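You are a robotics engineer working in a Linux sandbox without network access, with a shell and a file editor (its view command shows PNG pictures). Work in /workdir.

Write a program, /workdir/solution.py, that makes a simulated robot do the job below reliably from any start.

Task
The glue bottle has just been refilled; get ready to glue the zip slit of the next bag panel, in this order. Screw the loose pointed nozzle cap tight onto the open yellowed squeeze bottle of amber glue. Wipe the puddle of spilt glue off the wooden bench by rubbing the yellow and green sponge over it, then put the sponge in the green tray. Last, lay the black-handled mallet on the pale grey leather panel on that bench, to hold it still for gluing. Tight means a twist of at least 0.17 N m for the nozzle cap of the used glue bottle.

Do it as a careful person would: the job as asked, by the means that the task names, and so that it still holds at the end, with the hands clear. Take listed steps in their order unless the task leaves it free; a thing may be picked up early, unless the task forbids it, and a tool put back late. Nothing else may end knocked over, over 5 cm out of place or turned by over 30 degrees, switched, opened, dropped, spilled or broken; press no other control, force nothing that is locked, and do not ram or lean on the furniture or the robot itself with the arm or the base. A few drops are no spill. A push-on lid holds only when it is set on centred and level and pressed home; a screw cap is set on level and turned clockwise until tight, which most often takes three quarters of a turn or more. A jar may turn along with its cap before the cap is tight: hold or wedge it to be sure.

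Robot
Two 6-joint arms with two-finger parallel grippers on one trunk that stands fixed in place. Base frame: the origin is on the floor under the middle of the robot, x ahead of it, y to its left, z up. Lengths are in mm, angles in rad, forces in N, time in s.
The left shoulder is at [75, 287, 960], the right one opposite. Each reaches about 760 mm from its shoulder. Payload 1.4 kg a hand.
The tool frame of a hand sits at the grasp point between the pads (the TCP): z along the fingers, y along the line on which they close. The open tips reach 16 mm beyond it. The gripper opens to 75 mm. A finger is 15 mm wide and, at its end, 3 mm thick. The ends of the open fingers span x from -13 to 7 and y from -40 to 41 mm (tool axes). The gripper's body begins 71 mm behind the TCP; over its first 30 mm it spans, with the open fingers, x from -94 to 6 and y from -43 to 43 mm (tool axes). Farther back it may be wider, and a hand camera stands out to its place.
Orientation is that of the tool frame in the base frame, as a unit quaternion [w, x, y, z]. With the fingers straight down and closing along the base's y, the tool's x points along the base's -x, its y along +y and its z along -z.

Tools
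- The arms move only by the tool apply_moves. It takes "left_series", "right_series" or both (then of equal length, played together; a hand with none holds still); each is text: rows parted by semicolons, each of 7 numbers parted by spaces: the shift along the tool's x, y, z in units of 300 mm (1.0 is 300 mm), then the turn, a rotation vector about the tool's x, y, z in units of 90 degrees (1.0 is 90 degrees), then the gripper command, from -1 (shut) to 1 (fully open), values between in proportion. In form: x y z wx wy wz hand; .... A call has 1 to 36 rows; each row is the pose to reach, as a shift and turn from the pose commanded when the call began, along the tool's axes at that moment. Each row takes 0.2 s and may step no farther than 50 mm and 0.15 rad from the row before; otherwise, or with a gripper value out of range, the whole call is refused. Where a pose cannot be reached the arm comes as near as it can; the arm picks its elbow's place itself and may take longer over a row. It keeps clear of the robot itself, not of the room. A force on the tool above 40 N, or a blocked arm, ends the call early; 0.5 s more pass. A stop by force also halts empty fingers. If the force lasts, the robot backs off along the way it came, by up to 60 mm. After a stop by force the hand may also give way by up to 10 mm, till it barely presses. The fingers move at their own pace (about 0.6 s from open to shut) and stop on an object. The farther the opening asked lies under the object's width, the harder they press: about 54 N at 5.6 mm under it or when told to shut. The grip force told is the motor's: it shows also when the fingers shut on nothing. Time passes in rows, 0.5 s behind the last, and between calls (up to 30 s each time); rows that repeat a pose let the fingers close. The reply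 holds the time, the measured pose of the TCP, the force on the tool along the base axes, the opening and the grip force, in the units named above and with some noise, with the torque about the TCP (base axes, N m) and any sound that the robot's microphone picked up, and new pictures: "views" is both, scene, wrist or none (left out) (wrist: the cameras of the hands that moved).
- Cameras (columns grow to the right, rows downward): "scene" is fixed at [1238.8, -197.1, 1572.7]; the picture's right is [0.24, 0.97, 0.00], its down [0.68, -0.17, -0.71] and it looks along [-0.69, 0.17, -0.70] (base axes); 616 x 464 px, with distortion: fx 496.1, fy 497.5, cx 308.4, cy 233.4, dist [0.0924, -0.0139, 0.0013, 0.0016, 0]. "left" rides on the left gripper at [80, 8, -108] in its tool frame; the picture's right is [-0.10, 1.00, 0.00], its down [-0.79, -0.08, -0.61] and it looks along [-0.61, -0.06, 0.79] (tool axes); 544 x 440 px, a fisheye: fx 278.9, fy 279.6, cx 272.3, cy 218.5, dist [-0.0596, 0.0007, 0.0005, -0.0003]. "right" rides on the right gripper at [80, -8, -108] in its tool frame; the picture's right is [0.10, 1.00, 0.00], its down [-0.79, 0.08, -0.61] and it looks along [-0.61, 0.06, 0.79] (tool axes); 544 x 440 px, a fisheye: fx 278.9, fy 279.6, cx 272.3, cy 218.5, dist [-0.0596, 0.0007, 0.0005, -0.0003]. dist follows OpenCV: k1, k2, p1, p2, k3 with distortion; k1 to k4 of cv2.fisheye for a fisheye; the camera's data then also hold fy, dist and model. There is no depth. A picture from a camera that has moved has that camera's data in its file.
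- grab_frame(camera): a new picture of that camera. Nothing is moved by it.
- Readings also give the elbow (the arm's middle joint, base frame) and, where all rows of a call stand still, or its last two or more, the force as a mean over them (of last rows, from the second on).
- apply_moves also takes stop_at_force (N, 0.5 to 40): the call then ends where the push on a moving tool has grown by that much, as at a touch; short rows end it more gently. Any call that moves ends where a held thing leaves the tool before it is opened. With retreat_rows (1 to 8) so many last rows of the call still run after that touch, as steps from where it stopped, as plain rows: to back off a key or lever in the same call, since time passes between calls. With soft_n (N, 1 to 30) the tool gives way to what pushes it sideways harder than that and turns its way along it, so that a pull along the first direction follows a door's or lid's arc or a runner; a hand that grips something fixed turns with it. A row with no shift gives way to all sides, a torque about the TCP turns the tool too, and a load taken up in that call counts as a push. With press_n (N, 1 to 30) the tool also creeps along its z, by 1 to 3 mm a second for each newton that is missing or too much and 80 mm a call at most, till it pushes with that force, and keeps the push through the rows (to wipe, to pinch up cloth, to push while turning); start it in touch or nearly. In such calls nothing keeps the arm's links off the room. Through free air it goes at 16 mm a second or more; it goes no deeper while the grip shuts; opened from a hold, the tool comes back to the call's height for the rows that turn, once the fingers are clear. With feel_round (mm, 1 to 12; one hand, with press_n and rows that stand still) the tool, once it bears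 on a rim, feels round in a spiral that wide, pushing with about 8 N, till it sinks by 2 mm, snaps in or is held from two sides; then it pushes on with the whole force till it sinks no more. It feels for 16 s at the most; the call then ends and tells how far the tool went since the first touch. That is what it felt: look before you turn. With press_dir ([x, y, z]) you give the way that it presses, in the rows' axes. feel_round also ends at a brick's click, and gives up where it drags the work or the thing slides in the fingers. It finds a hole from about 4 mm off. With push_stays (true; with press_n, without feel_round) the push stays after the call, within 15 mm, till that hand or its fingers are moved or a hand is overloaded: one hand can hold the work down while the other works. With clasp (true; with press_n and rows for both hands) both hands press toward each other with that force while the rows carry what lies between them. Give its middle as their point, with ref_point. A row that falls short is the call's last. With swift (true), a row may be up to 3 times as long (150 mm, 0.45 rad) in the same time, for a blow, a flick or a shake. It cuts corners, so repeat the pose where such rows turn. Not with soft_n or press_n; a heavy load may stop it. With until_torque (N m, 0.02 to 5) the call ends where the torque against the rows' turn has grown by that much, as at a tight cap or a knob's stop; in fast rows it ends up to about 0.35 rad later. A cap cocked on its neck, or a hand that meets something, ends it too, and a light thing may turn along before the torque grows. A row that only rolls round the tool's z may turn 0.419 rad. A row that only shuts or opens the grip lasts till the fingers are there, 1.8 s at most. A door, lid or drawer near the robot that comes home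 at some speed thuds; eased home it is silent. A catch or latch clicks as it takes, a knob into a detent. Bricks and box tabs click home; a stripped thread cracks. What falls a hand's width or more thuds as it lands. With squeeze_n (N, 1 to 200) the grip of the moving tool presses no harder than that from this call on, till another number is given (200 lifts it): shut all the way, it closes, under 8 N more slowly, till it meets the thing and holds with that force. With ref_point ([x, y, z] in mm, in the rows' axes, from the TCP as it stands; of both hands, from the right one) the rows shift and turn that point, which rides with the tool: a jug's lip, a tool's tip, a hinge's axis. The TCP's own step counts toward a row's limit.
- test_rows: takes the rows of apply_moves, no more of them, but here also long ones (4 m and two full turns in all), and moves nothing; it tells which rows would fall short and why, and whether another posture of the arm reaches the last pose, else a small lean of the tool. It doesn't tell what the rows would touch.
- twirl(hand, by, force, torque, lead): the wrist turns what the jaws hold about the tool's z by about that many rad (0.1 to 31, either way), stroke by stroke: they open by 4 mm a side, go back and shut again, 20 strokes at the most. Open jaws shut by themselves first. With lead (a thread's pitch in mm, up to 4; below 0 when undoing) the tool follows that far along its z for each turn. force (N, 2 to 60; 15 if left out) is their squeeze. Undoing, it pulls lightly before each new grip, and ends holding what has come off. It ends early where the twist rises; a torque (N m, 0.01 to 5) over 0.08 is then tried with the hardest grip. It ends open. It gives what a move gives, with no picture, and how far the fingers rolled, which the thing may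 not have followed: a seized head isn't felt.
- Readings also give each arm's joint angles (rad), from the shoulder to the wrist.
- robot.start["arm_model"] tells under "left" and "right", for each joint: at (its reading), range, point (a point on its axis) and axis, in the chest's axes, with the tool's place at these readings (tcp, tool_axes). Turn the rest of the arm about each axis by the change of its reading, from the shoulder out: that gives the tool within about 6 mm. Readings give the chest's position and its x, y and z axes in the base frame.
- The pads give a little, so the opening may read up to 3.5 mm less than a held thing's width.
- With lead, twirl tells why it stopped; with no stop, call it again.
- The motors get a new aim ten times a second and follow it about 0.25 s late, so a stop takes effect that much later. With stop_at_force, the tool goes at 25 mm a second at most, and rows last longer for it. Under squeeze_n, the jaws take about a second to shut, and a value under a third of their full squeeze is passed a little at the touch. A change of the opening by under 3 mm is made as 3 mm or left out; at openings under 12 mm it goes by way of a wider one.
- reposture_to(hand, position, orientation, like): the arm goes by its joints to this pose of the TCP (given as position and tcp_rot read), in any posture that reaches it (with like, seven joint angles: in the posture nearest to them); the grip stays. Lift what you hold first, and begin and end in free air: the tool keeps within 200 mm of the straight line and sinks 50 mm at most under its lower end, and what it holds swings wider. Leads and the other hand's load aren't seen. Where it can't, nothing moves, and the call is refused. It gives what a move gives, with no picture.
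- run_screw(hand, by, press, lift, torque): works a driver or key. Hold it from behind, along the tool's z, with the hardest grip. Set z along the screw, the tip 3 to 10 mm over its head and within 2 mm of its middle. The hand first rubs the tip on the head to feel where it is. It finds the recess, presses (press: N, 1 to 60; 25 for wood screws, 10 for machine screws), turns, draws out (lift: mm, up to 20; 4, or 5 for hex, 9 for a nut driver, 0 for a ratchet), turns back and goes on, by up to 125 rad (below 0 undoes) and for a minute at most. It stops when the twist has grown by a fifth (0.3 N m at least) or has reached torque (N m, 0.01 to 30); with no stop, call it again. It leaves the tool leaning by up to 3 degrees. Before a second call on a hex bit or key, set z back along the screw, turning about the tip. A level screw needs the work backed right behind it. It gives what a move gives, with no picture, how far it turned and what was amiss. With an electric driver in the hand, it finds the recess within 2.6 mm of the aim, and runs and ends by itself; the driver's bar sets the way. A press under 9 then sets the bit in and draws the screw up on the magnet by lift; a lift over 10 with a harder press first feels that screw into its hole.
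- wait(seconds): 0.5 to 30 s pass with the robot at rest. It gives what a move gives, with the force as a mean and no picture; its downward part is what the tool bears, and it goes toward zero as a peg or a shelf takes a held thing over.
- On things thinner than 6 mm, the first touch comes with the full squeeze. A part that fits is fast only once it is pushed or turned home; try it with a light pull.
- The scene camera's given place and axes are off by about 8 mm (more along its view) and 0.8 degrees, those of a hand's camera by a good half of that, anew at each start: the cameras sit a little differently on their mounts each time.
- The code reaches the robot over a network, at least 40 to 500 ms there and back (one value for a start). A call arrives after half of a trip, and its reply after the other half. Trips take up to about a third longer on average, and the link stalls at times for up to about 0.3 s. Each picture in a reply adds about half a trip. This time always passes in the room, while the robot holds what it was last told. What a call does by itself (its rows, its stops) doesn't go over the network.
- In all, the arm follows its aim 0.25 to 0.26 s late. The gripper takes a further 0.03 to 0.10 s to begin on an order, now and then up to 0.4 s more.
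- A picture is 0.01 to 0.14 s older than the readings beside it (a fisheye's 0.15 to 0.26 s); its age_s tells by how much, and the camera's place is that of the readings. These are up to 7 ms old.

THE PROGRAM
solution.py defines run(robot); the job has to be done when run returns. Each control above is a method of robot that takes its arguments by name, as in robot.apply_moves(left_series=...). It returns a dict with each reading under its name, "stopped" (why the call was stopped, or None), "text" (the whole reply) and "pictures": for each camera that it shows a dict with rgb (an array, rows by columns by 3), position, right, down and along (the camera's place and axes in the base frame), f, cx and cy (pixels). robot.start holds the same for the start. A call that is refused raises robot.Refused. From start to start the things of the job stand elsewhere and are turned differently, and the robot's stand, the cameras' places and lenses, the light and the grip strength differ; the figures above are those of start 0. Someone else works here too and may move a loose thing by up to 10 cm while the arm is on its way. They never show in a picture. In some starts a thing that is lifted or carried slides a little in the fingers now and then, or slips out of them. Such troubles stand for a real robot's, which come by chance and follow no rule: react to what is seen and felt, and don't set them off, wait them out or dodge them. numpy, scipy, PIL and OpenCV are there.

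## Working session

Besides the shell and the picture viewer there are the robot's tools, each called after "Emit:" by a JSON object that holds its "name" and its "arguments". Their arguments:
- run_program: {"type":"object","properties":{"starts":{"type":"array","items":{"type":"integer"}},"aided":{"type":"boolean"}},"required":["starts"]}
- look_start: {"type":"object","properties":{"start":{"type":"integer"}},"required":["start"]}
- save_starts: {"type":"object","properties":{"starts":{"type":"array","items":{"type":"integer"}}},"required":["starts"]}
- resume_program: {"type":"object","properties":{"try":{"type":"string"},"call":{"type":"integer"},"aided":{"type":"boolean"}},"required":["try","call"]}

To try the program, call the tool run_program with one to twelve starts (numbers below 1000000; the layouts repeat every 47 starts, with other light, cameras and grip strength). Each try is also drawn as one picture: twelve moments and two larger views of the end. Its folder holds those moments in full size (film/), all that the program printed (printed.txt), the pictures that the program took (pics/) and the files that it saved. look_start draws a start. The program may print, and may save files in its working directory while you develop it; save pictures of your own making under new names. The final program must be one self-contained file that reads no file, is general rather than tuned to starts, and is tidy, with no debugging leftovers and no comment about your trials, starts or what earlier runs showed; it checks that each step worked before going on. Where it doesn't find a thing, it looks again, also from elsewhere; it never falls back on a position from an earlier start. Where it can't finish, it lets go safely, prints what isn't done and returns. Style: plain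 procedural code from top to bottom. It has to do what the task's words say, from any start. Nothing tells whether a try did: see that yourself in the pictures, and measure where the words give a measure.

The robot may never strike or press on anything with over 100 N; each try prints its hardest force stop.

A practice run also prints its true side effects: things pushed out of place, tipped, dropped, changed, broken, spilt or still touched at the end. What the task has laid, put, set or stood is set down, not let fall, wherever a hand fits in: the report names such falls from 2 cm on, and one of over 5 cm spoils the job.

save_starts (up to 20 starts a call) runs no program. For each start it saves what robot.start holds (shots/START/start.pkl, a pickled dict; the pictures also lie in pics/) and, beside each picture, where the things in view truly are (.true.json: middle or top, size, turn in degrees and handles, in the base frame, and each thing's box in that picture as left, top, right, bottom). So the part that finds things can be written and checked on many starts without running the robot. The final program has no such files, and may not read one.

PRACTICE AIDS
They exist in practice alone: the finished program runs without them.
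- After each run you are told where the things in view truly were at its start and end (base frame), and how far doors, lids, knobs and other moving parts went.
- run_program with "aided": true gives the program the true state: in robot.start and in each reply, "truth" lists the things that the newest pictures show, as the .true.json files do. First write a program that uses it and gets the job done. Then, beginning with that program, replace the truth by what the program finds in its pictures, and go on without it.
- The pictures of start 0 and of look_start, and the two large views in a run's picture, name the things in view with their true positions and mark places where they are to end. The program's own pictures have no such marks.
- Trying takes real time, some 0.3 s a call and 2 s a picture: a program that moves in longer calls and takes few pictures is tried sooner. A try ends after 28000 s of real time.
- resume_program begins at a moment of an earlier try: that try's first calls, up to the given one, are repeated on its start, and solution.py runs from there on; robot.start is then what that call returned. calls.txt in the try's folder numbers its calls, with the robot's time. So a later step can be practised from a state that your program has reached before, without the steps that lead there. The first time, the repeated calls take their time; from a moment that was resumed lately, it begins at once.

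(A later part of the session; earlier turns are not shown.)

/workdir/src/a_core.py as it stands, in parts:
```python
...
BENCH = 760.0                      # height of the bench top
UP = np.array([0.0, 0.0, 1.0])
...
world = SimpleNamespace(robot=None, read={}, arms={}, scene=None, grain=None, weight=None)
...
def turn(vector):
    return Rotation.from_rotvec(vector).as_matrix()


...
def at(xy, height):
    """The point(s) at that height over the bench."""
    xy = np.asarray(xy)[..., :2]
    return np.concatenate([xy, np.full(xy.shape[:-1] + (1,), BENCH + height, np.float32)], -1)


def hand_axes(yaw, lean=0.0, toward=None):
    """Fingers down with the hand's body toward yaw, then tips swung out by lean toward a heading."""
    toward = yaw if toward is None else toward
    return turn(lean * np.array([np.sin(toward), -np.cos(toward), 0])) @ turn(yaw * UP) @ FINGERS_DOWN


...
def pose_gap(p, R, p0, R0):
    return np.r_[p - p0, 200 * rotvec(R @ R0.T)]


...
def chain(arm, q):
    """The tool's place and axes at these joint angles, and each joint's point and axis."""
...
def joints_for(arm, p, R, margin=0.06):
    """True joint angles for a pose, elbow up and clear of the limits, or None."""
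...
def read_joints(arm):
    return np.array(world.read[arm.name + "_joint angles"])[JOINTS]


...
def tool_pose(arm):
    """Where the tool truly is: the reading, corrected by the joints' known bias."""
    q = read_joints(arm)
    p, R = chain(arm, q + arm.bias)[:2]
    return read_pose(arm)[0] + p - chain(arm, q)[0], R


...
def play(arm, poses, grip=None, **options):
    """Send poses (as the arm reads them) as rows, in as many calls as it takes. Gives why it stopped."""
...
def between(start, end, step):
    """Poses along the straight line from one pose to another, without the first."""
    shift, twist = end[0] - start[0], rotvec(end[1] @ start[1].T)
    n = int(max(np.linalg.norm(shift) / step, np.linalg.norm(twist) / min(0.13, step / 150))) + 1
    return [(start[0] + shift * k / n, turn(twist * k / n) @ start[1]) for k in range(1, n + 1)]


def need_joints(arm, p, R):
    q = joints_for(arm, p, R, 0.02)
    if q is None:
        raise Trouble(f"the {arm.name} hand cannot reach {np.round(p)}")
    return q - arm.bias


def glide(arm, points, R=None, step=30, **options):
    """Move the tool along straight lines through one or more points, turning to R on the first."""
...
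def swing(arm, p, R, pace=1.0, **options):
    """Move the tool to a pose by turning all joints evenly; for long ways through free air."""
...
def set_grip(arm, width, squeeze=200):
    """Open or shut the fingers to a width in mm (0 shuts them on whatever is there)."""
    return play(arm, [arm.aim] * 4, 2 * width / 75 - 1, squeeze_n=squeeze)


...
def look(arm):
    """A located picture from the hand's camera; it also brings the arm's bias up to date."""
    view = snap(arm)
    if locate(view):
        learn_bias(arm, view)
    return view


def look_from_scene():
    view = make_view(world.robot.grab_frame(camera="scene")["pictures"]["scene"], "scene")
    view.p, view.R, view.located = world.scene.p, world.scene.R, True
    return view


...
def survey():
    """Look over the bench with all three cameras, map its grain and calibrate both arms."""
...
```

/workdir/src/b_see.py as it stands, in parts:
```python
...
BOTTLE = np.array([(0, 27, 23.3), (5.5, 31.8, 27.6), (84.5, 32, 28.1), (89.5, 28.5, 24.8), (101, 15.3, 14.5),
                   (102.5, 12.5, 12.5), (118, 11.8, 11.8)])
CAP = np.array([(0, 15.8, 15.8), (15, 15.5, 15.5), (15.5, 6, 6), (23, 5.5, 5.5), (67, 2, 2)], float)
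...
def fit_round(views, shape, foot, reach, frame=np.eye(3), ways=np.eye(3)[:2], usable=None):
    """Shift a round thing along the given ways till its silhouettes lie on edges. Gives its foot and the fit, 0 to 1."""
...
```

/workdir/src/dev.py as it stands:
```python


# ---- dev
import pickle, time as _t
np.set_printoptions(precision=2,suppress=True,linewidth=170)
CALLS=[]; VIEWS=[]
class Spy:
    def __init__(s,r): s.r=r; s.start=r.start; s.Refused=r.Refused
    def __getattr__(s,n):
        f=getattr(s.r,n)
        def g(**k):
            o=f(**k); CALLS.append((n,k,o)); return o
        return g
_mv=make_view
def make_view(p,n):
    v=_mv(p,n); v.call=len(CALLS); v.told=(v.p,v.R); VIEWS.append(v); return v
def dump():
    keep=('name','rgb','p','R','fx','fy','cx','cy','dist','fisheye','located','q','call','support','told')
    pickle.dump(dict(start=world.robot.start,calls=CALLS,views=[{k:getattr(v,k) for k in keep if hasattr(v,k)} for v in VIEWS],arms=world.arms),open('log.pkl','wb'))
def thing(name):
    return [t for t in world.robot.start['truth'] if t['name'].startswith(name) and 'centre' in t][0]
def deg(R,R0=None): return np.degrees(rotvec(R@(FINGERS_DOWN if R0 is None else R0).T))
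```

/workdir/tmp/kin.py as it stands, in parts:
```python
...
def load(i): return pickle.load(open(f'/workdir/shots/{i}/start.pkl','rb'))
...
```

```bash
cd /workdir; cat runs/010_start3/printed.txt | cut -c1-200
```

```text
bottle [ 406.06 -234.56  760.  ] 0.65150774
cap [ 444.38 -358.25  760.  ] 0.74420464
23 settled [ 444.95 -358.13   32.71] [0.01 0.25] yaw -20 open 47.9 0.1 F [-2.0, 0.4, -0.8] T [0.03, -0.01, 0.04] None
24 down [ 447.59 -359.03   17.87] [ 0.84 -0.01] yaw -20 open 47.9 0.1 F [4.7, -0.7, 2.2] T [-0.08, 0.02, 0.07] None
25 shut [ 446.9  -359.34   17.55] [ 0.53 -0.13] yaw -20 open 30.2 37.9 F [-1.2, 0.4, 2.4] T [0.01, -0.01, 0.04] None
26 lifted [ 443.17 -359.03  162.17] [-0.94  0.13] yaw -20 open 30.2 37.2 F [0.7, -0.1, -1.4] T [0.02, -0.02, 0.01] None
held [ 3.14  0.19 15.24] 0.78423226
35 over [ 405.01 -231.88  141.6 ] [-0.   -0.15] yaw 111 open 30.2 37.6 F [-2.9, -1.1, -0.4] T [0.01, -0.04, -0.03] None
[ 405.13 -231.55  901.24]
36 step [ 407.09 -230.15  140.75] [0.6  0.05] yaw 111 open 30.2 37.3 F [-2.7, -0.7, 1.4] T [0.01, 0.04, 0.05] None
37 step [ 407.71 -230.54  139.76] [0.81 0.12] yaw 111 open 30.2 37.8 F [-0.1, -0.3, 2.1] T [0.01, 0.01, 0.0] None
38 step [ 407.74 -230.24  138.05] [0.76 0.11] yaw 111 open 30.2 37.7 F [-1.1, -0.2, 0.7] T [0.01, 0.03, 0.04] None
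39 step [ 408.35 -230.13  136.66] [0.98 0.18] yaw 111 open 30.2 37.9 F [2.0, -0.9, 3.6] T [0.04, 0.08, 0.02] None
40 step [ 408.37 -230.93  136.46] [0.96 0.05] yaw 111 open 30.2 37.5 F [1.6, 1.5, 7.4] T [0.03, 0.09, 0.02] None
42 press 5 [ 406.78 -231.04  136.88] [0.55 0.07] yaw 111 open 30.2 38.2 F [0.1, 0.0, 4.5] T [0.02, 0.08, -0.04] None
43 press 10 [ 406.67 -231.23  136.27] [ 0.56 -0.16] yaw 111 open 30.2 37.6 F [-1.6, -1.0, 9.7] T [0.05, 0.1, -0.03] None
44 press 18 [ 406.7  -231.83  135.04] [ 0.13 -0.31] yaw 111 open 30.2 38.1 F [-1.4, 0.0, 17.9] T [-0.02, 0.17, -0.02] None
45 press 25 [ 403.93 -232.71  131.75] [-0.5  -1.31] yaw 111 open 30.2 37.9 F [-0.9, 1.6, 25.1] T [0.02, 0.15, -0.03] None
[([403.0, -238.0, 819.0], 91.0, 0), ([405.0, -235.0, 911.0], 41.0, 2)]
47 turn [ 396.62 -235.9   126.26] [ 0.74 -1.56] yaw 92 open 30.5 31.8 F [2.1, 2.2, 20.1] T [0.05, 0.05, 0.09] None
     dq6 19 [([399.0, -239.0, 820.0], 89.0, 2), ([396.0, -239.0, 904.0], 21.0, 2)]
49 turn [ 390.71 -234.45  127.38] [ 2.81 -1.83] yaw 72 open 30.5 31.9 F [1.6, -0.3, 19.2] T [0.1, -0.17, 0.1] None
     dq6 20 [([396.0, -239.0, 821.0], 88.0, 5), ([388.0, -238.0, 904.0], 1.0, 5)]
51 turn [ 384.74 -230.23  128.11] [ 4.63 -2.8 ] yaw 52 open 30.5 33.0 F [1.3, -0.8, 18.9] T [-0.01, -0.32, 0.12] None
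     dq6 23 [([392.0, -237.0, 821.0], 87.0, 8), ([381.0, -235.0, 905.0], -19.0, 8)]
53 turn [ 379.73 -225.3   128.07] [ 6.21 -4.3 ] yaw 32 open 30.5 32.0 F [4.1, -1.6, 18.1] T [-0.15, -0.44, 0.08] None
     dq6 28 [([389.0, -235.0, 822.0], 86.0, 10), ([376.0, -229.0, 904.0], -40.0, 10)]
55 turn [ 326.08 -220.72  110.97] [-6.52 -6.31] yaw 10 open 30.5 33.7 F [-0.2, -1.7, 9.0] T [-0.26, -0.35, 0.0] None
     dq6 5 [([360.0, -223.0, 820.0], 98.0, 42), ([305.0, -227.0, 882.0], -72.0, 41)]
57 turn [ 320.51 -199.81  105.45] [-7.75 -4.9 ] yaw -9 open 30.5 32.5 F [-1.5, -0.3, 6.9] T [-0.17, -0.2, 0.02] None
     dq6 5 [([357.0, -215.0, 818.0], 80.0, 47), ([298.0, -199.0, 875.0], -92.0, 47)]
59 turn [ 327.57 -181.45  101.27] [-6.94 -4.25] yaw -29 open 30.5 33.1 F [-0.2, -0.1, 6.1] T [-0.13, -0.19, 0.07] None
     dq6 7 [([361.0, -208.0, 817.0], 61.0, 51), ([307.0, -172.0, 869.0], -112.0, 51)]
61 turn [ 339.67 -169.32   95.97] [-6.55 -4.31] yaw -49 open 30.5 32.4 F [-0.5, 0.3, 5.8] T [-0.1, -0.12, 0.08] None
     dq6 7 [([365.0, -208.0, 815.0], 40.0, 55), ([324.0, -154.0, 862.0], -132.0, 55)]
63 turn [ 351.16 -164.49   90.01] [-7.  -5.3] yaw -68 open 30.5 32.7 F [-1.8, 0.7, 3.6] T [-0.14, -0.12, 0.1] None
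     dq6 9 [([364.0, -213.0, 812.0], 20.0, 60), ([343.0, -145.0, 854.0], -153.0, 59)]
65 turn [ 359.38 -166.33   84.36] [-8.48 -6.44] yaw -88 open 30.5 32.1 F [0.2, -0.2, 2.4] T [-0.09, -0.04, 0.08] None
     dq6 7 [([355.0, -220.0, 810.0], 0.0, 63), ([358.0, -146.0, 847.0], -174.0, 63)]
67 eased [ 387.41 -147.1   129.95] [-0.99 -0.56] yaw -89 open 30.5 32.7 F [1.2, 0.0, -2.9] T [0.03, -0.04, -0.05] None
71 back [ 407.52 -233.68  129.38] [-0.07 -0.32] yaw 110 open 45.4 0.1 F [3.3, 1.5, 0.3] T [0.0, -0.02, -0.04] None
72 shut [ 407.52 -234.08  129.38] [-0.07 -0.32] yaw 110 open 0.0 40.0 F [3.2, 1.3, -0.8] T [0.0, -0.01, 0.03] None
73 press [ 366.67 -238.25   77.73] [-11.56  -0.88] yaw 110 open 0.0 39.7 F [-1.1, -0.7, 1.2] T [-0.04, -0.01, -0.01] None
74 turn [ 356.89 -238.45   79.18] [-10.41  -0.15] yaw 91 open 0.0 39.7 F [0.6, 0.1, 0.5] T [-0.04, 0.0, 0.01] None
     dq6 2 [([386.0, -172.0, 788.0], 0.0, 90), ([386.0, -89.0, 787.0], 180.0, 90)]
76 turn [ 345.93 -235.58   81.08] [-9.54  0.13] yaw 71 open 0.0 39.5 F [-0.2, 0.3, -0.5] T [0.01, 0.02, 0.01] None
     dq6 3 [([386.0, -172.0, 788.0], 0.0, 90), ([386.0, -89.0, 787.0], 180.0, 90)]
78 turn [ 337.8  -229.4    83.46] [-8.26 -0.67] yaw 51 open 0.0 39.6 F [-0.7, -1.0, -1.7] T [0.0, 0.02, 0.01] None
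     dq6 3 [([386.0, -172.0, 788.0], 0.0, 90), ([386.0, -89.0, 787.0], 180.0, 90)]
80 turn [ 332.43 -219.51   85.24] [-7.08 -1.19] yaw 31 open 0.0 40.1 F [1.7, 0.7, -1.0] T [0.02, 0.01, 0.06] None
     dq6 3 [([386.0, -172.0, 788.0], 0.0, 90), ([386.0, -89.0, 787.0], 180.0, 90)]
82 turn [ 328.5  -208.     85.64] [-6.67 -2.26] yaw 11 open 0.0 40.3 F [0.6, 0.5, -1.4] T [0.07, 0.05, 0.02] None
     dq6 1 [([386.0, -172.0, 788.0], 0.0, 90), ([386.0, -89.0, 787.0], 180.0, 90)]
84 turn [ 328.95 -195.67   85.32] [-6.16 -3.25] yaw -9 open 0.0 40.2 F [1.4, 1.4, -0.7] T [0.05, 0.01, 0.05] None
     dq6 4 [([386.0, -172.0, 788.0], 0.0, 90), ([386.0, -89.0, 787.0], 180.0, 90)]
86 turn [ 331.77 -184.83   84.01] [-6.82 -4.36] yaw -29 open 0.0 40.5 F [0.0, 0.8, 0.5] T [0.0, -0.01, 0.02] None
     dq6 4 [([386.0, -172.0, 788.0], 0.0, 90), ([386.0, -89.0, 787.0], 180.0, 90)]
88 turn [ 337.47 -176.22   82.17] [-7.63 -5.02] yaw -49 open 0.0 39.9 F [1.0, 0.9, 0.7] T [0.01, -0.02, 0.01] None
     dq6 9 [([386.0, -172.0, 788.0], 0.0, 90), ([386.0, -89.0, 787.0], 180.0, 90)]
90 turn [ 344.65 -171.09   78.59] [-8.82 -5.96] yaw -69 open 0.0 39.5 F [0.2, 0.2, 0.8] T [0.03, -0.01, 0.04] None
     dq6 2 [([386.0, -172.0, 788.0], 0.0, 90), ([386.0, -89.0, 787.0], 180.0, 90)]
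92 turn [ 350.64 -171.32   73.8 ] [-10.66  -6.55] yaw -88 open 0.0 39.6 F [-2.1, 0.0, 0.1] T [0.0, -0.01, 0.03] None
     dq6 2 [([386.0, -172.0, 788.0], 0.0, 90), ([386.0, -89.0, 787.0], 180.0, 90)]
94 eased [ 389.58 -150.65  125.87] [-0.4  -0.42] yaw -89 open 0.0 39.9 F [0.7, 1.2, -1.6] T [-0.02, -0.04, -0.01] None
98 back [ 407.95 -233.75  124.08] [-0.3  -0.36] yaw 110 open 44.5 0.1 F [3.3, 1.2, 0.0] T [-0.04, 0.01, -0.01] None
99 shut [ 407.96 -234.06  124.08] [-0.3  -0.36] yaw 110 open 0.0 43.1 F [2.6, 1.8, 0.4] T [-0.04, 0.04, 0.03] None
100 press [ 366.89 -238.32   73.3 ] [-11.13  -0.52] yaw 110 open 0.0 43.0 F [-0.2, -0.7, 1.1] T [-0.04, -0.02, -0.02] None
101 turn [ 355.24 -238.59   73.71] [-10.55  -0.33] yaw 91 open 0.0 43.4 F [-0.9, -1.9, 0.3] T [0.0, 0.02, 0.06] None
     dq6 1 [([386.0, -172.0, 788.0], 0.0, 90), ([386.0, -89.0, 787.0], 180.0, 90)]
103 turn [ 345.29 -235.98   75.32] [-9.35 -0.08] yaw 71 open 0.0 43.1 F [1.1, 0.1, -0.7] T [0.02, 0.03, 0.06] None
     dq6 0 [([386.0, -172.0, 788.0], 0.0, 90), ([386.0, -89.0, 787.0], 180.0, 90)]
105 turn [ 336.47 -229.68   78.14] [-8.43 -0.5 ] yaw 51 open 0.0 42.4 F [-0.2, -0.3, -1.5] T [0.04, 0.0, 0.0] None
     dq6 5 [([386.0, -172.0, 788.0], 0.0, 90), ([386.0, -89.0, 787.0], 180.0, 90)]
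107 turn [ 331.13 -219.56   79.4 ] [-7.25 -1.21] yaw 31 open 0.0 43.1 F [1.1, 0.7, -1.5] T [0.04, 0.07, 0.02] None
     dq6 3 [([386.0, -172.0, 788.0], 0.0, 90), ([386.0, -89.0, 787.0], 180.0, 90)]
109 turn [ 328.03 -207.42   80.48] [-6.53 -2.13] yaw 11 open 0.0 42.8 F [3.0, -0.6, -1.6] T [0.03, 0.06, 0.02] None
     dq6 1 [([386.0, -172.0, 788.0], 0.0, 90), ([386.0, -89.0, 787.0], 180.0, 90)]
111 turn [ 328.53 -195.91   79.61] [-6.26 -3.31] yaw -9 open 0.0 43.1 F [1.5, 0.4, -1.3] T [0.05, 0.01, 0.05] None
     dq6 5 [([386.0, -172.0, 788.0], 0.0, 90), ([386.0, -89.0, 787.0], 180.0, 90)]
113 turn [ 330.76 -184.68   78.48] [-6.77 -4.32] yaw -29 open 0.0 43.3 F [2.8, 0.3, -1.2] T [0.0, 0.0, 0.04] None
     dq6 -1 [([386.0, -172.0, 788.0], 0.0, 90), ([386.0, -89.0, 787.0], 180.0, 90)]
115 turn [ 335.1  -176.31   76.1 ] [-7.81 -5.19] yaw -49 open 0.0 42.8 F [-0.9, -0.3, -0.2] T [0.07, 0.0, 0.02] None
     dq6 3 [([386.0, -172.0, 788.0], 0.0, 90), ([386.0, -89.0, 787.0], 180.0, 90)]
117 turn [ 342.89 -171.31   72.69] [-8.75 -5.79] yaw -69 open 0.0 42.8 F [1.6, 0.3, -0.1] T [0.04, -0.02, 0.05] None
     dq6 3 [([386.0, -172.0, 788.0], 0.0, 90), ([386.0, -89.0, 787.0], 180.0, 90)]
119 turn [ 349.97 -170.89   68.61] [-10.7   -6.42] yaw -88 open 0.0 42.5 F [0.6, 1.1, 1.4] T [0.01, 0.0, 0.0] None
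     dq6 1 [([386.0, -172.0, 788.0], 0.0, 90), ([386.0, -89.0, 787.0], 180.0, 90)]
121 eased [ 387.85 -151.12  120.13] [-0.66 -0.54] yaw -89 open 0.0 43.3 F [0.0, -0.2, -2.0] T [-0.07, 0.0, 0.01] None
125 back [ 407.55 -233.91  120.05] [-0.2  -0.13] yaw 110 open 44.5 0.0 F [2.8, 1.9, -0.6] T [-0.05, 0.02, -0.01] None
126 shut [ 407.93 -233.8   120.25] [-0.07  0.04] yaw 111 open 0.0 43.3 F [2.9, 0.9, 0.7] T [-0.02, -0.01, -0.01] None
127 press [ 365.55 -238.52   69.4 ] [-11.41  -0.59] yaw 110 open 0.0 43.6 F [-0.5, -0.1, 0.7] T [-0.04, -0.01, 0.0] None
```

```bash
cd /workdir; python3 - <<'E'
import pickle
L=pickle.load(open('/workdir/runs/010_start3/log.pkl','rb'))
for i in range(34,54):
    n,k,o=L['calls'][i]
    print(i+1,n,[(t['name'][:4],t.get('centre'),t.get('yaw'),t.get('tilt')) for t in o.get('truth',[]) if t['name'][:4] in('used','nozz')], o.get('right_joint angles'))
E
```

```text
35 apply_moves [('used', [403.0, -237.0, 819.0], 91.0, 0), ('nozz', [403.0, -236.0, 916.0], 40.0, 1)] [0.312, 0.328, 0.0, 1.772, 1.056, 1.576, -1.578]
36 apply_moves [('used', [403.0, -237.0, 819.0], 91.0, 0), ('nozz', [405.0, -235.0, 916.0], 40.0, 1)] [0.316, 0.328, 0.0, 1.773, 1.044, 1.576, -1.576]
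37 apply_moves [('used', [403.0, -237.0, 819.0], 91.0, 0), ('nozz', [405.0, -235.0, 915.0], 40.0, 1)] [0.314, 0.328, 0.0, 1.778, 1.035, 1.576, -1.578]
38 apply_moves [('used', [403.0, -237.0, 819.0], 91.0, 0), ('nozz', [405.0, -235.0, 913.0], 40.0, 1)] [0.314, 0.33, 0.0, 1.784, 1.028, 1.576, -1.578]
39 apply_moves [('used', [403.0, -237.0, 819.0], 91.0, 0), ('nozz', [405.0, -235.0, 912.0], 40.0, 1)] [0.314, 0.332, 0.0, 1.785, 1.021, 1.576, -1.576]
40 apply_moves [('used', [403.0, -237.0, 819.0], 91.0, 0), ('nozz', [405.0, -235.0, 912.0], 40.0, 1)] [0.312, 0.333, 0.0, 1.787, 1.019, 1.578, -1.578]
41 grab_frame [('used', [403.0, -237.0, 819.0], 91.0, 0), ('nozz', [405.0, -235.0, 912.0], 40.0, 1)] None
42 apply_moves [('used', [403.0, -237.0, 819.0], 91.0, 0), ('nozz', [405.0, -235.0, 912.0], 41.0, 1)] [0.314, 0.332, 0.0, 1.789, 1.023, 1.576, -1.58]
43 apply_moves [('used', [403.0, -237.0, 819.0], 91.0, 0), ('nozz', [405.0, -235.0, 912.0], 41.0, 1)] [0.316, 0.335, 0.0, 1.787, 1.023, 1.58, -1.578]
44 apply_moves [('used', [403.0, -237.0, 819.0], 91.0, 0), ('nozz', [405.0, -235.0, 912.0], 41.0, 1)] [0.314, 0.34, 0.0, 1.785, 1.028, 1.58, -1.58]
45 apply_moves [('used', [403.0, -238.0, 819.0], 91.0, 0), ('nozz', [405.0, -235.0, 911.0], 41.0, 2)] [0.321, 0.347, 0.0, 1.792, 1.03, 1.593, -1.581]
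46 grab_frame [('used', [403.0, -238.0, 819.0], 91.0, 0), ('nozz', [405.0, -235.0, 911.0], 41.0, 2)] None
47 apply_moves [('used', [399.0, -239.0, 820.0], 89.0, 2), ('nozz', [396.0, -239.0, 904.0], 21.0, 2)] [0.319, 0.361, 0.0, 1.798, 0.991, 1.604, -1.25]
48 grab_frame [('used', [399.0, -239.0, 820.0], 89.0, 2), ('nozz', [396.0, -239.0, 904.0], 21.0, 2)] None
49 apply_moves [('used', [396.0, -239.0, 821.0], 88.0, 5), ('nozz', [388.0, -238.0, 904.0], 1.0, 5)] [0.316, 0.363, 0.0, 1.789, 0.965, 1.62, -0.901]
50 grab_frame [('used', [396.0, -239.0, 821.0], 88.0, 5), ('nozz', [388.0, -238.0, 904.0], 1.0, 5)] None
51 apply_moves [('used', [392.0, -237.0, 821.0], 87.0, 8), ('nozz', [381.0, -235.0, 905.0], -19.0, 8)] [0.312, 0.361, 0.0, 1.787, 0.944, 1.646, -0.555]
52 grab_frame [('used', [392.0, -237.0, 821.0], 87.0, 8), ('nozz', [381.0, -235.0, 905.0], -19.0, 8)] None
53 apply_moves [('used', [390.0, -235.0, 822.0], 86.0, 10), ('nozz', [376.0, -229.0, 904.0], -40.0, 10)] [0.305, 0.356, 0.0, 1.787, 0.93, 1.679, -0.211]
54 grab_frame [('used', [389.0, -235.0, 822.0], 86.0, 10), ('nozz', [376.0, -229.0, 904.0], -40.0, 10)] None
```

View /workdir/runs/010_start3/film.png

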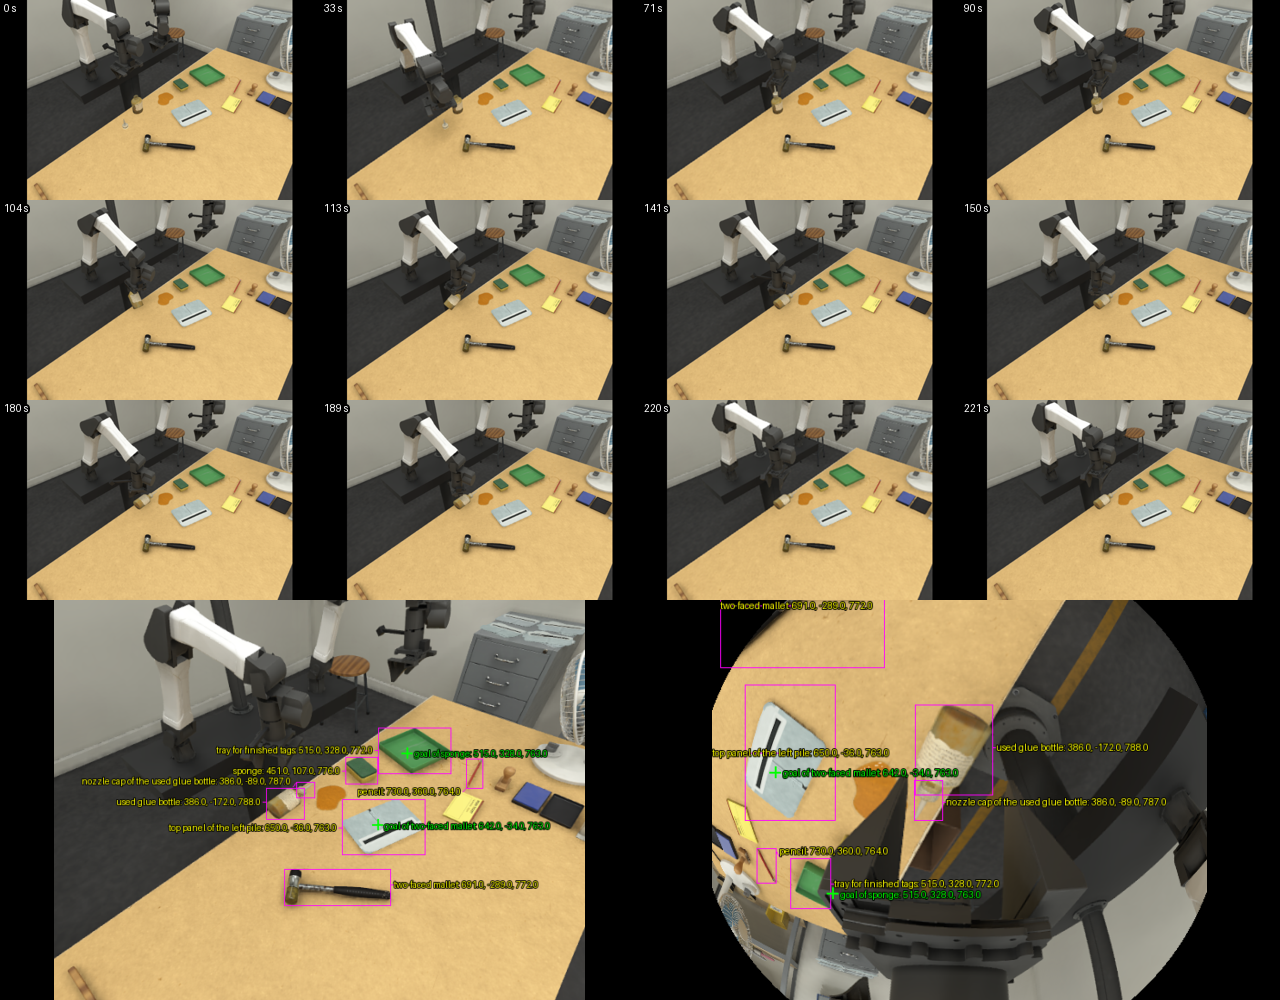

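```bash
cd /workdir; cat > src/exp.py <<'E'
def st(arm,tag=''):
    p,R=tool_pose(arm); r=world.read; n=arm.name
    t={x['name'][:4]:x for x in r.get('truth',[])}
    print(len(CALLS),tag,p-[0,0,760],'lean %.1f %.1f'%(np.degrees(np.arcsin(-R[2,0])),np.degrees(np.arcsin(R[2,1]))),'yaw %.0f'%np.degrees(np.arctan2(R[1,1],R[0,1])-np.pi/2),'op',r[n+'_opening'],'F',r[n+'_wrist_force'],'T',r[n+'_torque'],r['stopped'],*[(*[int(c) for c in t[k]['centre']],int(t[k]['yaw']),t[k]['tilt']) for k in ('used','nozz') if k in t])
STIFF=np.array([70,70,70,20,20,20.])
DRAG=np.array([2,9,6,4,2,3])/1000
def loaded(arm,q,force):
    p,R,P,A=chain(arm,q+arm.bias)
    return q+np.cross(A,p-P)@force/1000/STIFF
def go(arm,qs,step=15,**o):
    poses=[arm.aim]
    for q in qs: poses+=between(poses[-1],chain(arm,q)[:2],step)
    return play(arm,poses[1:]+poses[-1:],**o)
def lagof(arm):
    return joints_for(arm,*arm.aim,-0.2)-read_joints(arm)
def steer(arm,p,R):
    q=need_joints(arm,p,R); e=q-read_joints(arm); lag=lagof(arm)
    way=np.sign(e)*(np.abs(e)>0.0008)
    lag=np.where(way==0,lag,np.where(way*lag>DRAG,lag,way*DRAG))
    go(arm,[q+lag])
def drive(arm,poses,press,**o):
    qs=[read_joints(arm)]+[need_joints(arm,*x) for x in poses]
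    return go(arm,[loaded(arm,b,[0,0,-press])+DRAG*np.clip((b-a)/0.002,-1,1) for a,b in zip(qs,qs[1:])],20,**o)
def run(robot):
    world.robot=Spy(robot); LEAN=np.radians(14)
    try:
        V=survey()
        arm=world.arms['right']; left=world.arms['left']
        bt=thing('used'); F=turn(np.radians(bt['yaw'])*UP)
        vs=[]
        for yaw in (40,-40):
            swing(arm,at(bt['centre'],165),hand_axes(np.radians(yaw),LEAN)); vs.append(look(arm))
        bot,s=fit_round(vs,BOTTLE,at(bt['centre'],0),16,F); bot,s=fit_round(vs,BOTTLE,bot,3,F); print('bottle',bot,s)
        cap=at(thing('nozzle')['centre'],0); R=hand_axes(np.radians(-20),LEAN)
        swing(arm,at(cap,165),R); glide(arm,at(cap,90),R); v=look(arm)
        cap,s=fit_round([v],CAP,cap,16); print('cap',cap,s)
        set_grip(arm,48)
        off=R@[-3,0,10]
        for h in (45,30,20,14,10,10):
            steer(arm,at(cap,h)-off,R); st(arm,'down'); print('     err',pose_gap(at(cap,h)-off,R,*tool_pose(arm)),lagof(arm)*1000)
        set_grip(arm,0,40); st(arm,'shut')
        v=look(arm); p,Rr=tool_pose(arm); c2,s=fit_round([v],CAP,cap,4); held=(c2-p)@Rr; print('cap',c2,s,held)
        glide(arm,at(cap,170),R); st(arm,'lifted')
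        bearing=np.arctan2(*(bot-arm.points[0])[1::-1])
        y0=bearing+np.radians(95)
        def pose(h,yaw,held):
            R=hand_axes(yaw,LEAN); return at(bot,h)-R@held,R
        swing(arm,*pose(150,y0,held)); v=look(arm); p,Rr=tool_pose(arm)
        up=R.T@UP; fr=Rr@R.T
        c3,s=fit_round([v],CAP,p+Rr@held,4,fr); held=(c3-p)@Rr; print('held',held,s)
        b2,s=fit_round([v],BOTTLE,bot,4,F); print('bottle',b2,s)
        for h in (140,132,126,122,119,116,113,110,108):
            steer(arm,*pose(h,y0,held)); st(arm,'down %d'%h); print('     err',pose_gap(*pose(h,y0,held),*tool_pose(arm)),lagof(arm)*1000)
            if h==132: look(arm)
        for stroke in range(3):
            p,Rr=tool_pose(arm); h=(p+Rr@held)[2]-BENCH
            press=(10,15,22)[stroke]
            drive(arm,[pose(h,y0,held)],press); st(arm,'press')
            for k in range(1,11):
                drive(arm,[pose(h,y0-np.radians(19*k-d),held) for d in (13,6,0)],press); st(arm,'turn'); print('     lag6',round(1000*(lagof(arm)[5])))
            p,Rr=tool_pose(arm); h=(p+Rr@held)[2]-BENCH; y1=y0-np.radians(190)
            drive(arm,[pose(h,y1,held)],0); st(arm,'eased')
            set_grip(arm,45); st(arm,'open')
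            drive(arm,[pose(h,y,held) for y in np.linspace(y1,y0,28)],0); st(arm,'back'); steer(arm,*pose(h,y0,held)); look(arm)
            set_grip(arm,0,40); st(arm,'shut')
        set_grip(arm,60); glide(arm,at(bot,200)); look(arm); look_from_scene()
    finally: dump()
E
cat src/a_core.py src/b_see.py src/dev.py src/exp.py > solution.py
```

```text
(no output)
```

Emit:
{"name": "run_program", "arguments": {"starts": [3], "aided": true}}

```text
start 3: the program ran to its end; ended at 158 s after 96 calls; force stops 0; side effects: sponge was laid on the spill, not wiped over it; picture: runs/011_start3/film.png
truly, at the start (base frame, mm): used glue bottle middle [403.0, -237.0, 819.0], turned 91.0 degrees; sponge middle [451.0, 107.0, 776.0]; tray for finished tags top [515.0, 328.0, 763.0], turned 165.0 degrees; two-faced mallet middle [691.0, -289.0, 772.0], turned 128.0 degrees; top panel of the left pile middle [650.0, -36.0, 763.0], its own corners [[611.0, 78.0, 764.0], [549.0, -103.0, 762.0], [674.0, -146.0, 763.0], [736.0, 36.0, 762.0]], 100% lying open; nozzle cap of the used glue bottle middle [440.0, -360.0, 793.0], turned -90.0 degrees; tray for finished tags middle [515.0, 328.0, 772.0], turned 165.0 degrees
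truly, at the end (base frame, mm): used glue bottle middle [404.0, -235.0, 819.0], turned 45.0 degrees; sponge middle [451.0, 107.0, 776.0]; tray for finished tags top [515.0, 328.0, 763.0], turned 165.0 degrees; two-faced mallet middle [691.0, -289.0, 772.0], turned 128.0 degrees; top panel of the left pile middle [650.0, -36.0, 763.0], its own corners [[611.0, 78.0, 764.0], [549.0, -103.0, 762.0], [674.0, -146.0, 763.0], [736.0, 36.0, 762.0]], 100% lying open; nozzle cap of the used glue bottle middle [404.0, -235.0, 898.0], turned -175.0 degrees; tray for finished tags middle [515.0, 328.0, 772.0], turned 165.0 degrees; pencil middle [730.0, 360.0, 764.0], turned -80.0 degrees
] lean 14.1 0.5 yaw -254 op 30.5 F [0.9, 0.3, 22.5] T [0.06, -0.01, 0.06] None (403, -238, 819, 87, 0) (403, -238, 899, 15, 0)
77 turn [ 403.33 -242.29  118.79] lean 14.0 0.5 yaw 87 op 30.5 F [2.5, 1.1, 22.9] T [-0.09, 0.08, 0.07] None (403, -238, 819, 87, 0) (403, -238, 899, -3, 0)
     lag6 13
78 turn [ 402.43 -240.93  119.35] lean 13.8 0.4 yaw 68 op 30.5 F [-0.4, 0.2, 21.7] T [0.04, 0.09, 0.12] None (403, -238, 819, 87, 0) (403, -238, 899, -23, 0)
     lag6 5
79 turn [ 400.7  -239.8   119.11] lean 14.1 0.2 yaw 49 op 30.5 F [1.5, 0.0, 22.9] T [-0.01, 0.1, 0.1] None (403, -238, 819, 87, 0) (403, -238, 899, -41, 0)
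     lag6 12
80 turn [ 399.44 -238.68  118.43] lean 14.1 0.2 yaw 30 op 30.5 F [2.1, 0.4, 22.4] T [0.0, 0.06, 0.08] None (403, -237, 819, 87, 0) (403, -237, 899, -61, 0)
     lag6 7
81 turn [ 400.5  -236.6   119.47] lean 14.2 0.0 yaw 11 op 30.5 F [-0.4, 0.0, 22.2] T [-0.04, -0.02, 0.06] None (403, -237, 819, 87, 0) (403, -238, 898, -80, 0)
     lag6 10
82 turn [ 400.72 -234.07  118.66] lean 14.0 -0.4 yaw -8 op 30.5 F [-2.0, -1.2, 23.9] T [0.06, -0.24, 0.04] None (403, -237, 819, 87, 0) (403, -237, 898, -99, 0)
     lag6 5
83 turn [ 401.57 -233.01  118.95] lean 14.2 -0.5 yaw -27 op 30.5 F [-2.6, -1.4, 22.9] T [0.06, -0.16, 0.01] None (403, -237, 819, 86, 0) (403, -237, 898, -118, 0)
     lag6 6
84 turn [ 402.21 -231.64  118.61] lean 14.1 -0.6 yaw -45 op 30.5 F [-1.0, -0.6, 22.1] T [0.02, -0.23, 0.16] None (403, -237, 819, 84, 0) (403, -237, 898, -136, 0)
     lag6 24
85 turn [ 402.83 -230.88  118.06] lean 14.2 -0.7 yaw -64 op 30.5 F [-1.4, -1.1, 22.3] T [-0.09, -0.16, 0.22] None (403, -237, 819, 66, 0) (403, -237, 898, -154, 0)
     lag6 27
86 turn [ 402.58 -229.62  117.39] lean 14.5 -1.1 yaw -83 op 30.5 F [0.3, -0.3, 23.0] T [-0.03, -0.24, 0.13] None (402, -236, 819, 46, 0) (402, -236, 898, -174, 0)
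     lag6 17
87 eased [ 404.74 -229.    121.33] lean 14.4 0.1 yaw -84 op 30.5 F [5.2, 1.2, 3.1] T [-0.04, 0.11, 0.11] None (402, -236, 819, 46, 0) (401, -236, 898, -175, 0)
88 open [ 403.67 -228.9   118.72] lean 14.0 -0.1 yaw -84 op 44.5 F [2.6, 0.7, 1.1] T [-0.08, 0.08, 0.01] None (402, -236, 819, 46, 0) (402, -236, 898, -175, 0)
89 back [ 406.97 -240.71  116.58] lean 13.9 0.0 yaw -254 op 44.5 F [-4.2, -1.6, -0.4] T [0.0, -0.02, -0.04] None (402, -236, 819, 46, 0) (402, -236, 898, -175, 0)
92 shut [ 408.46 -241.53  119.12] lean 14.3 0.2 yaw -254 op 30.5 F [-0.9, -0.1, 1.5] T [-0.06, 0.01, -0.02] None (404, -235, 819, 45, 0) (403, -235, 898, -176, 0)
```

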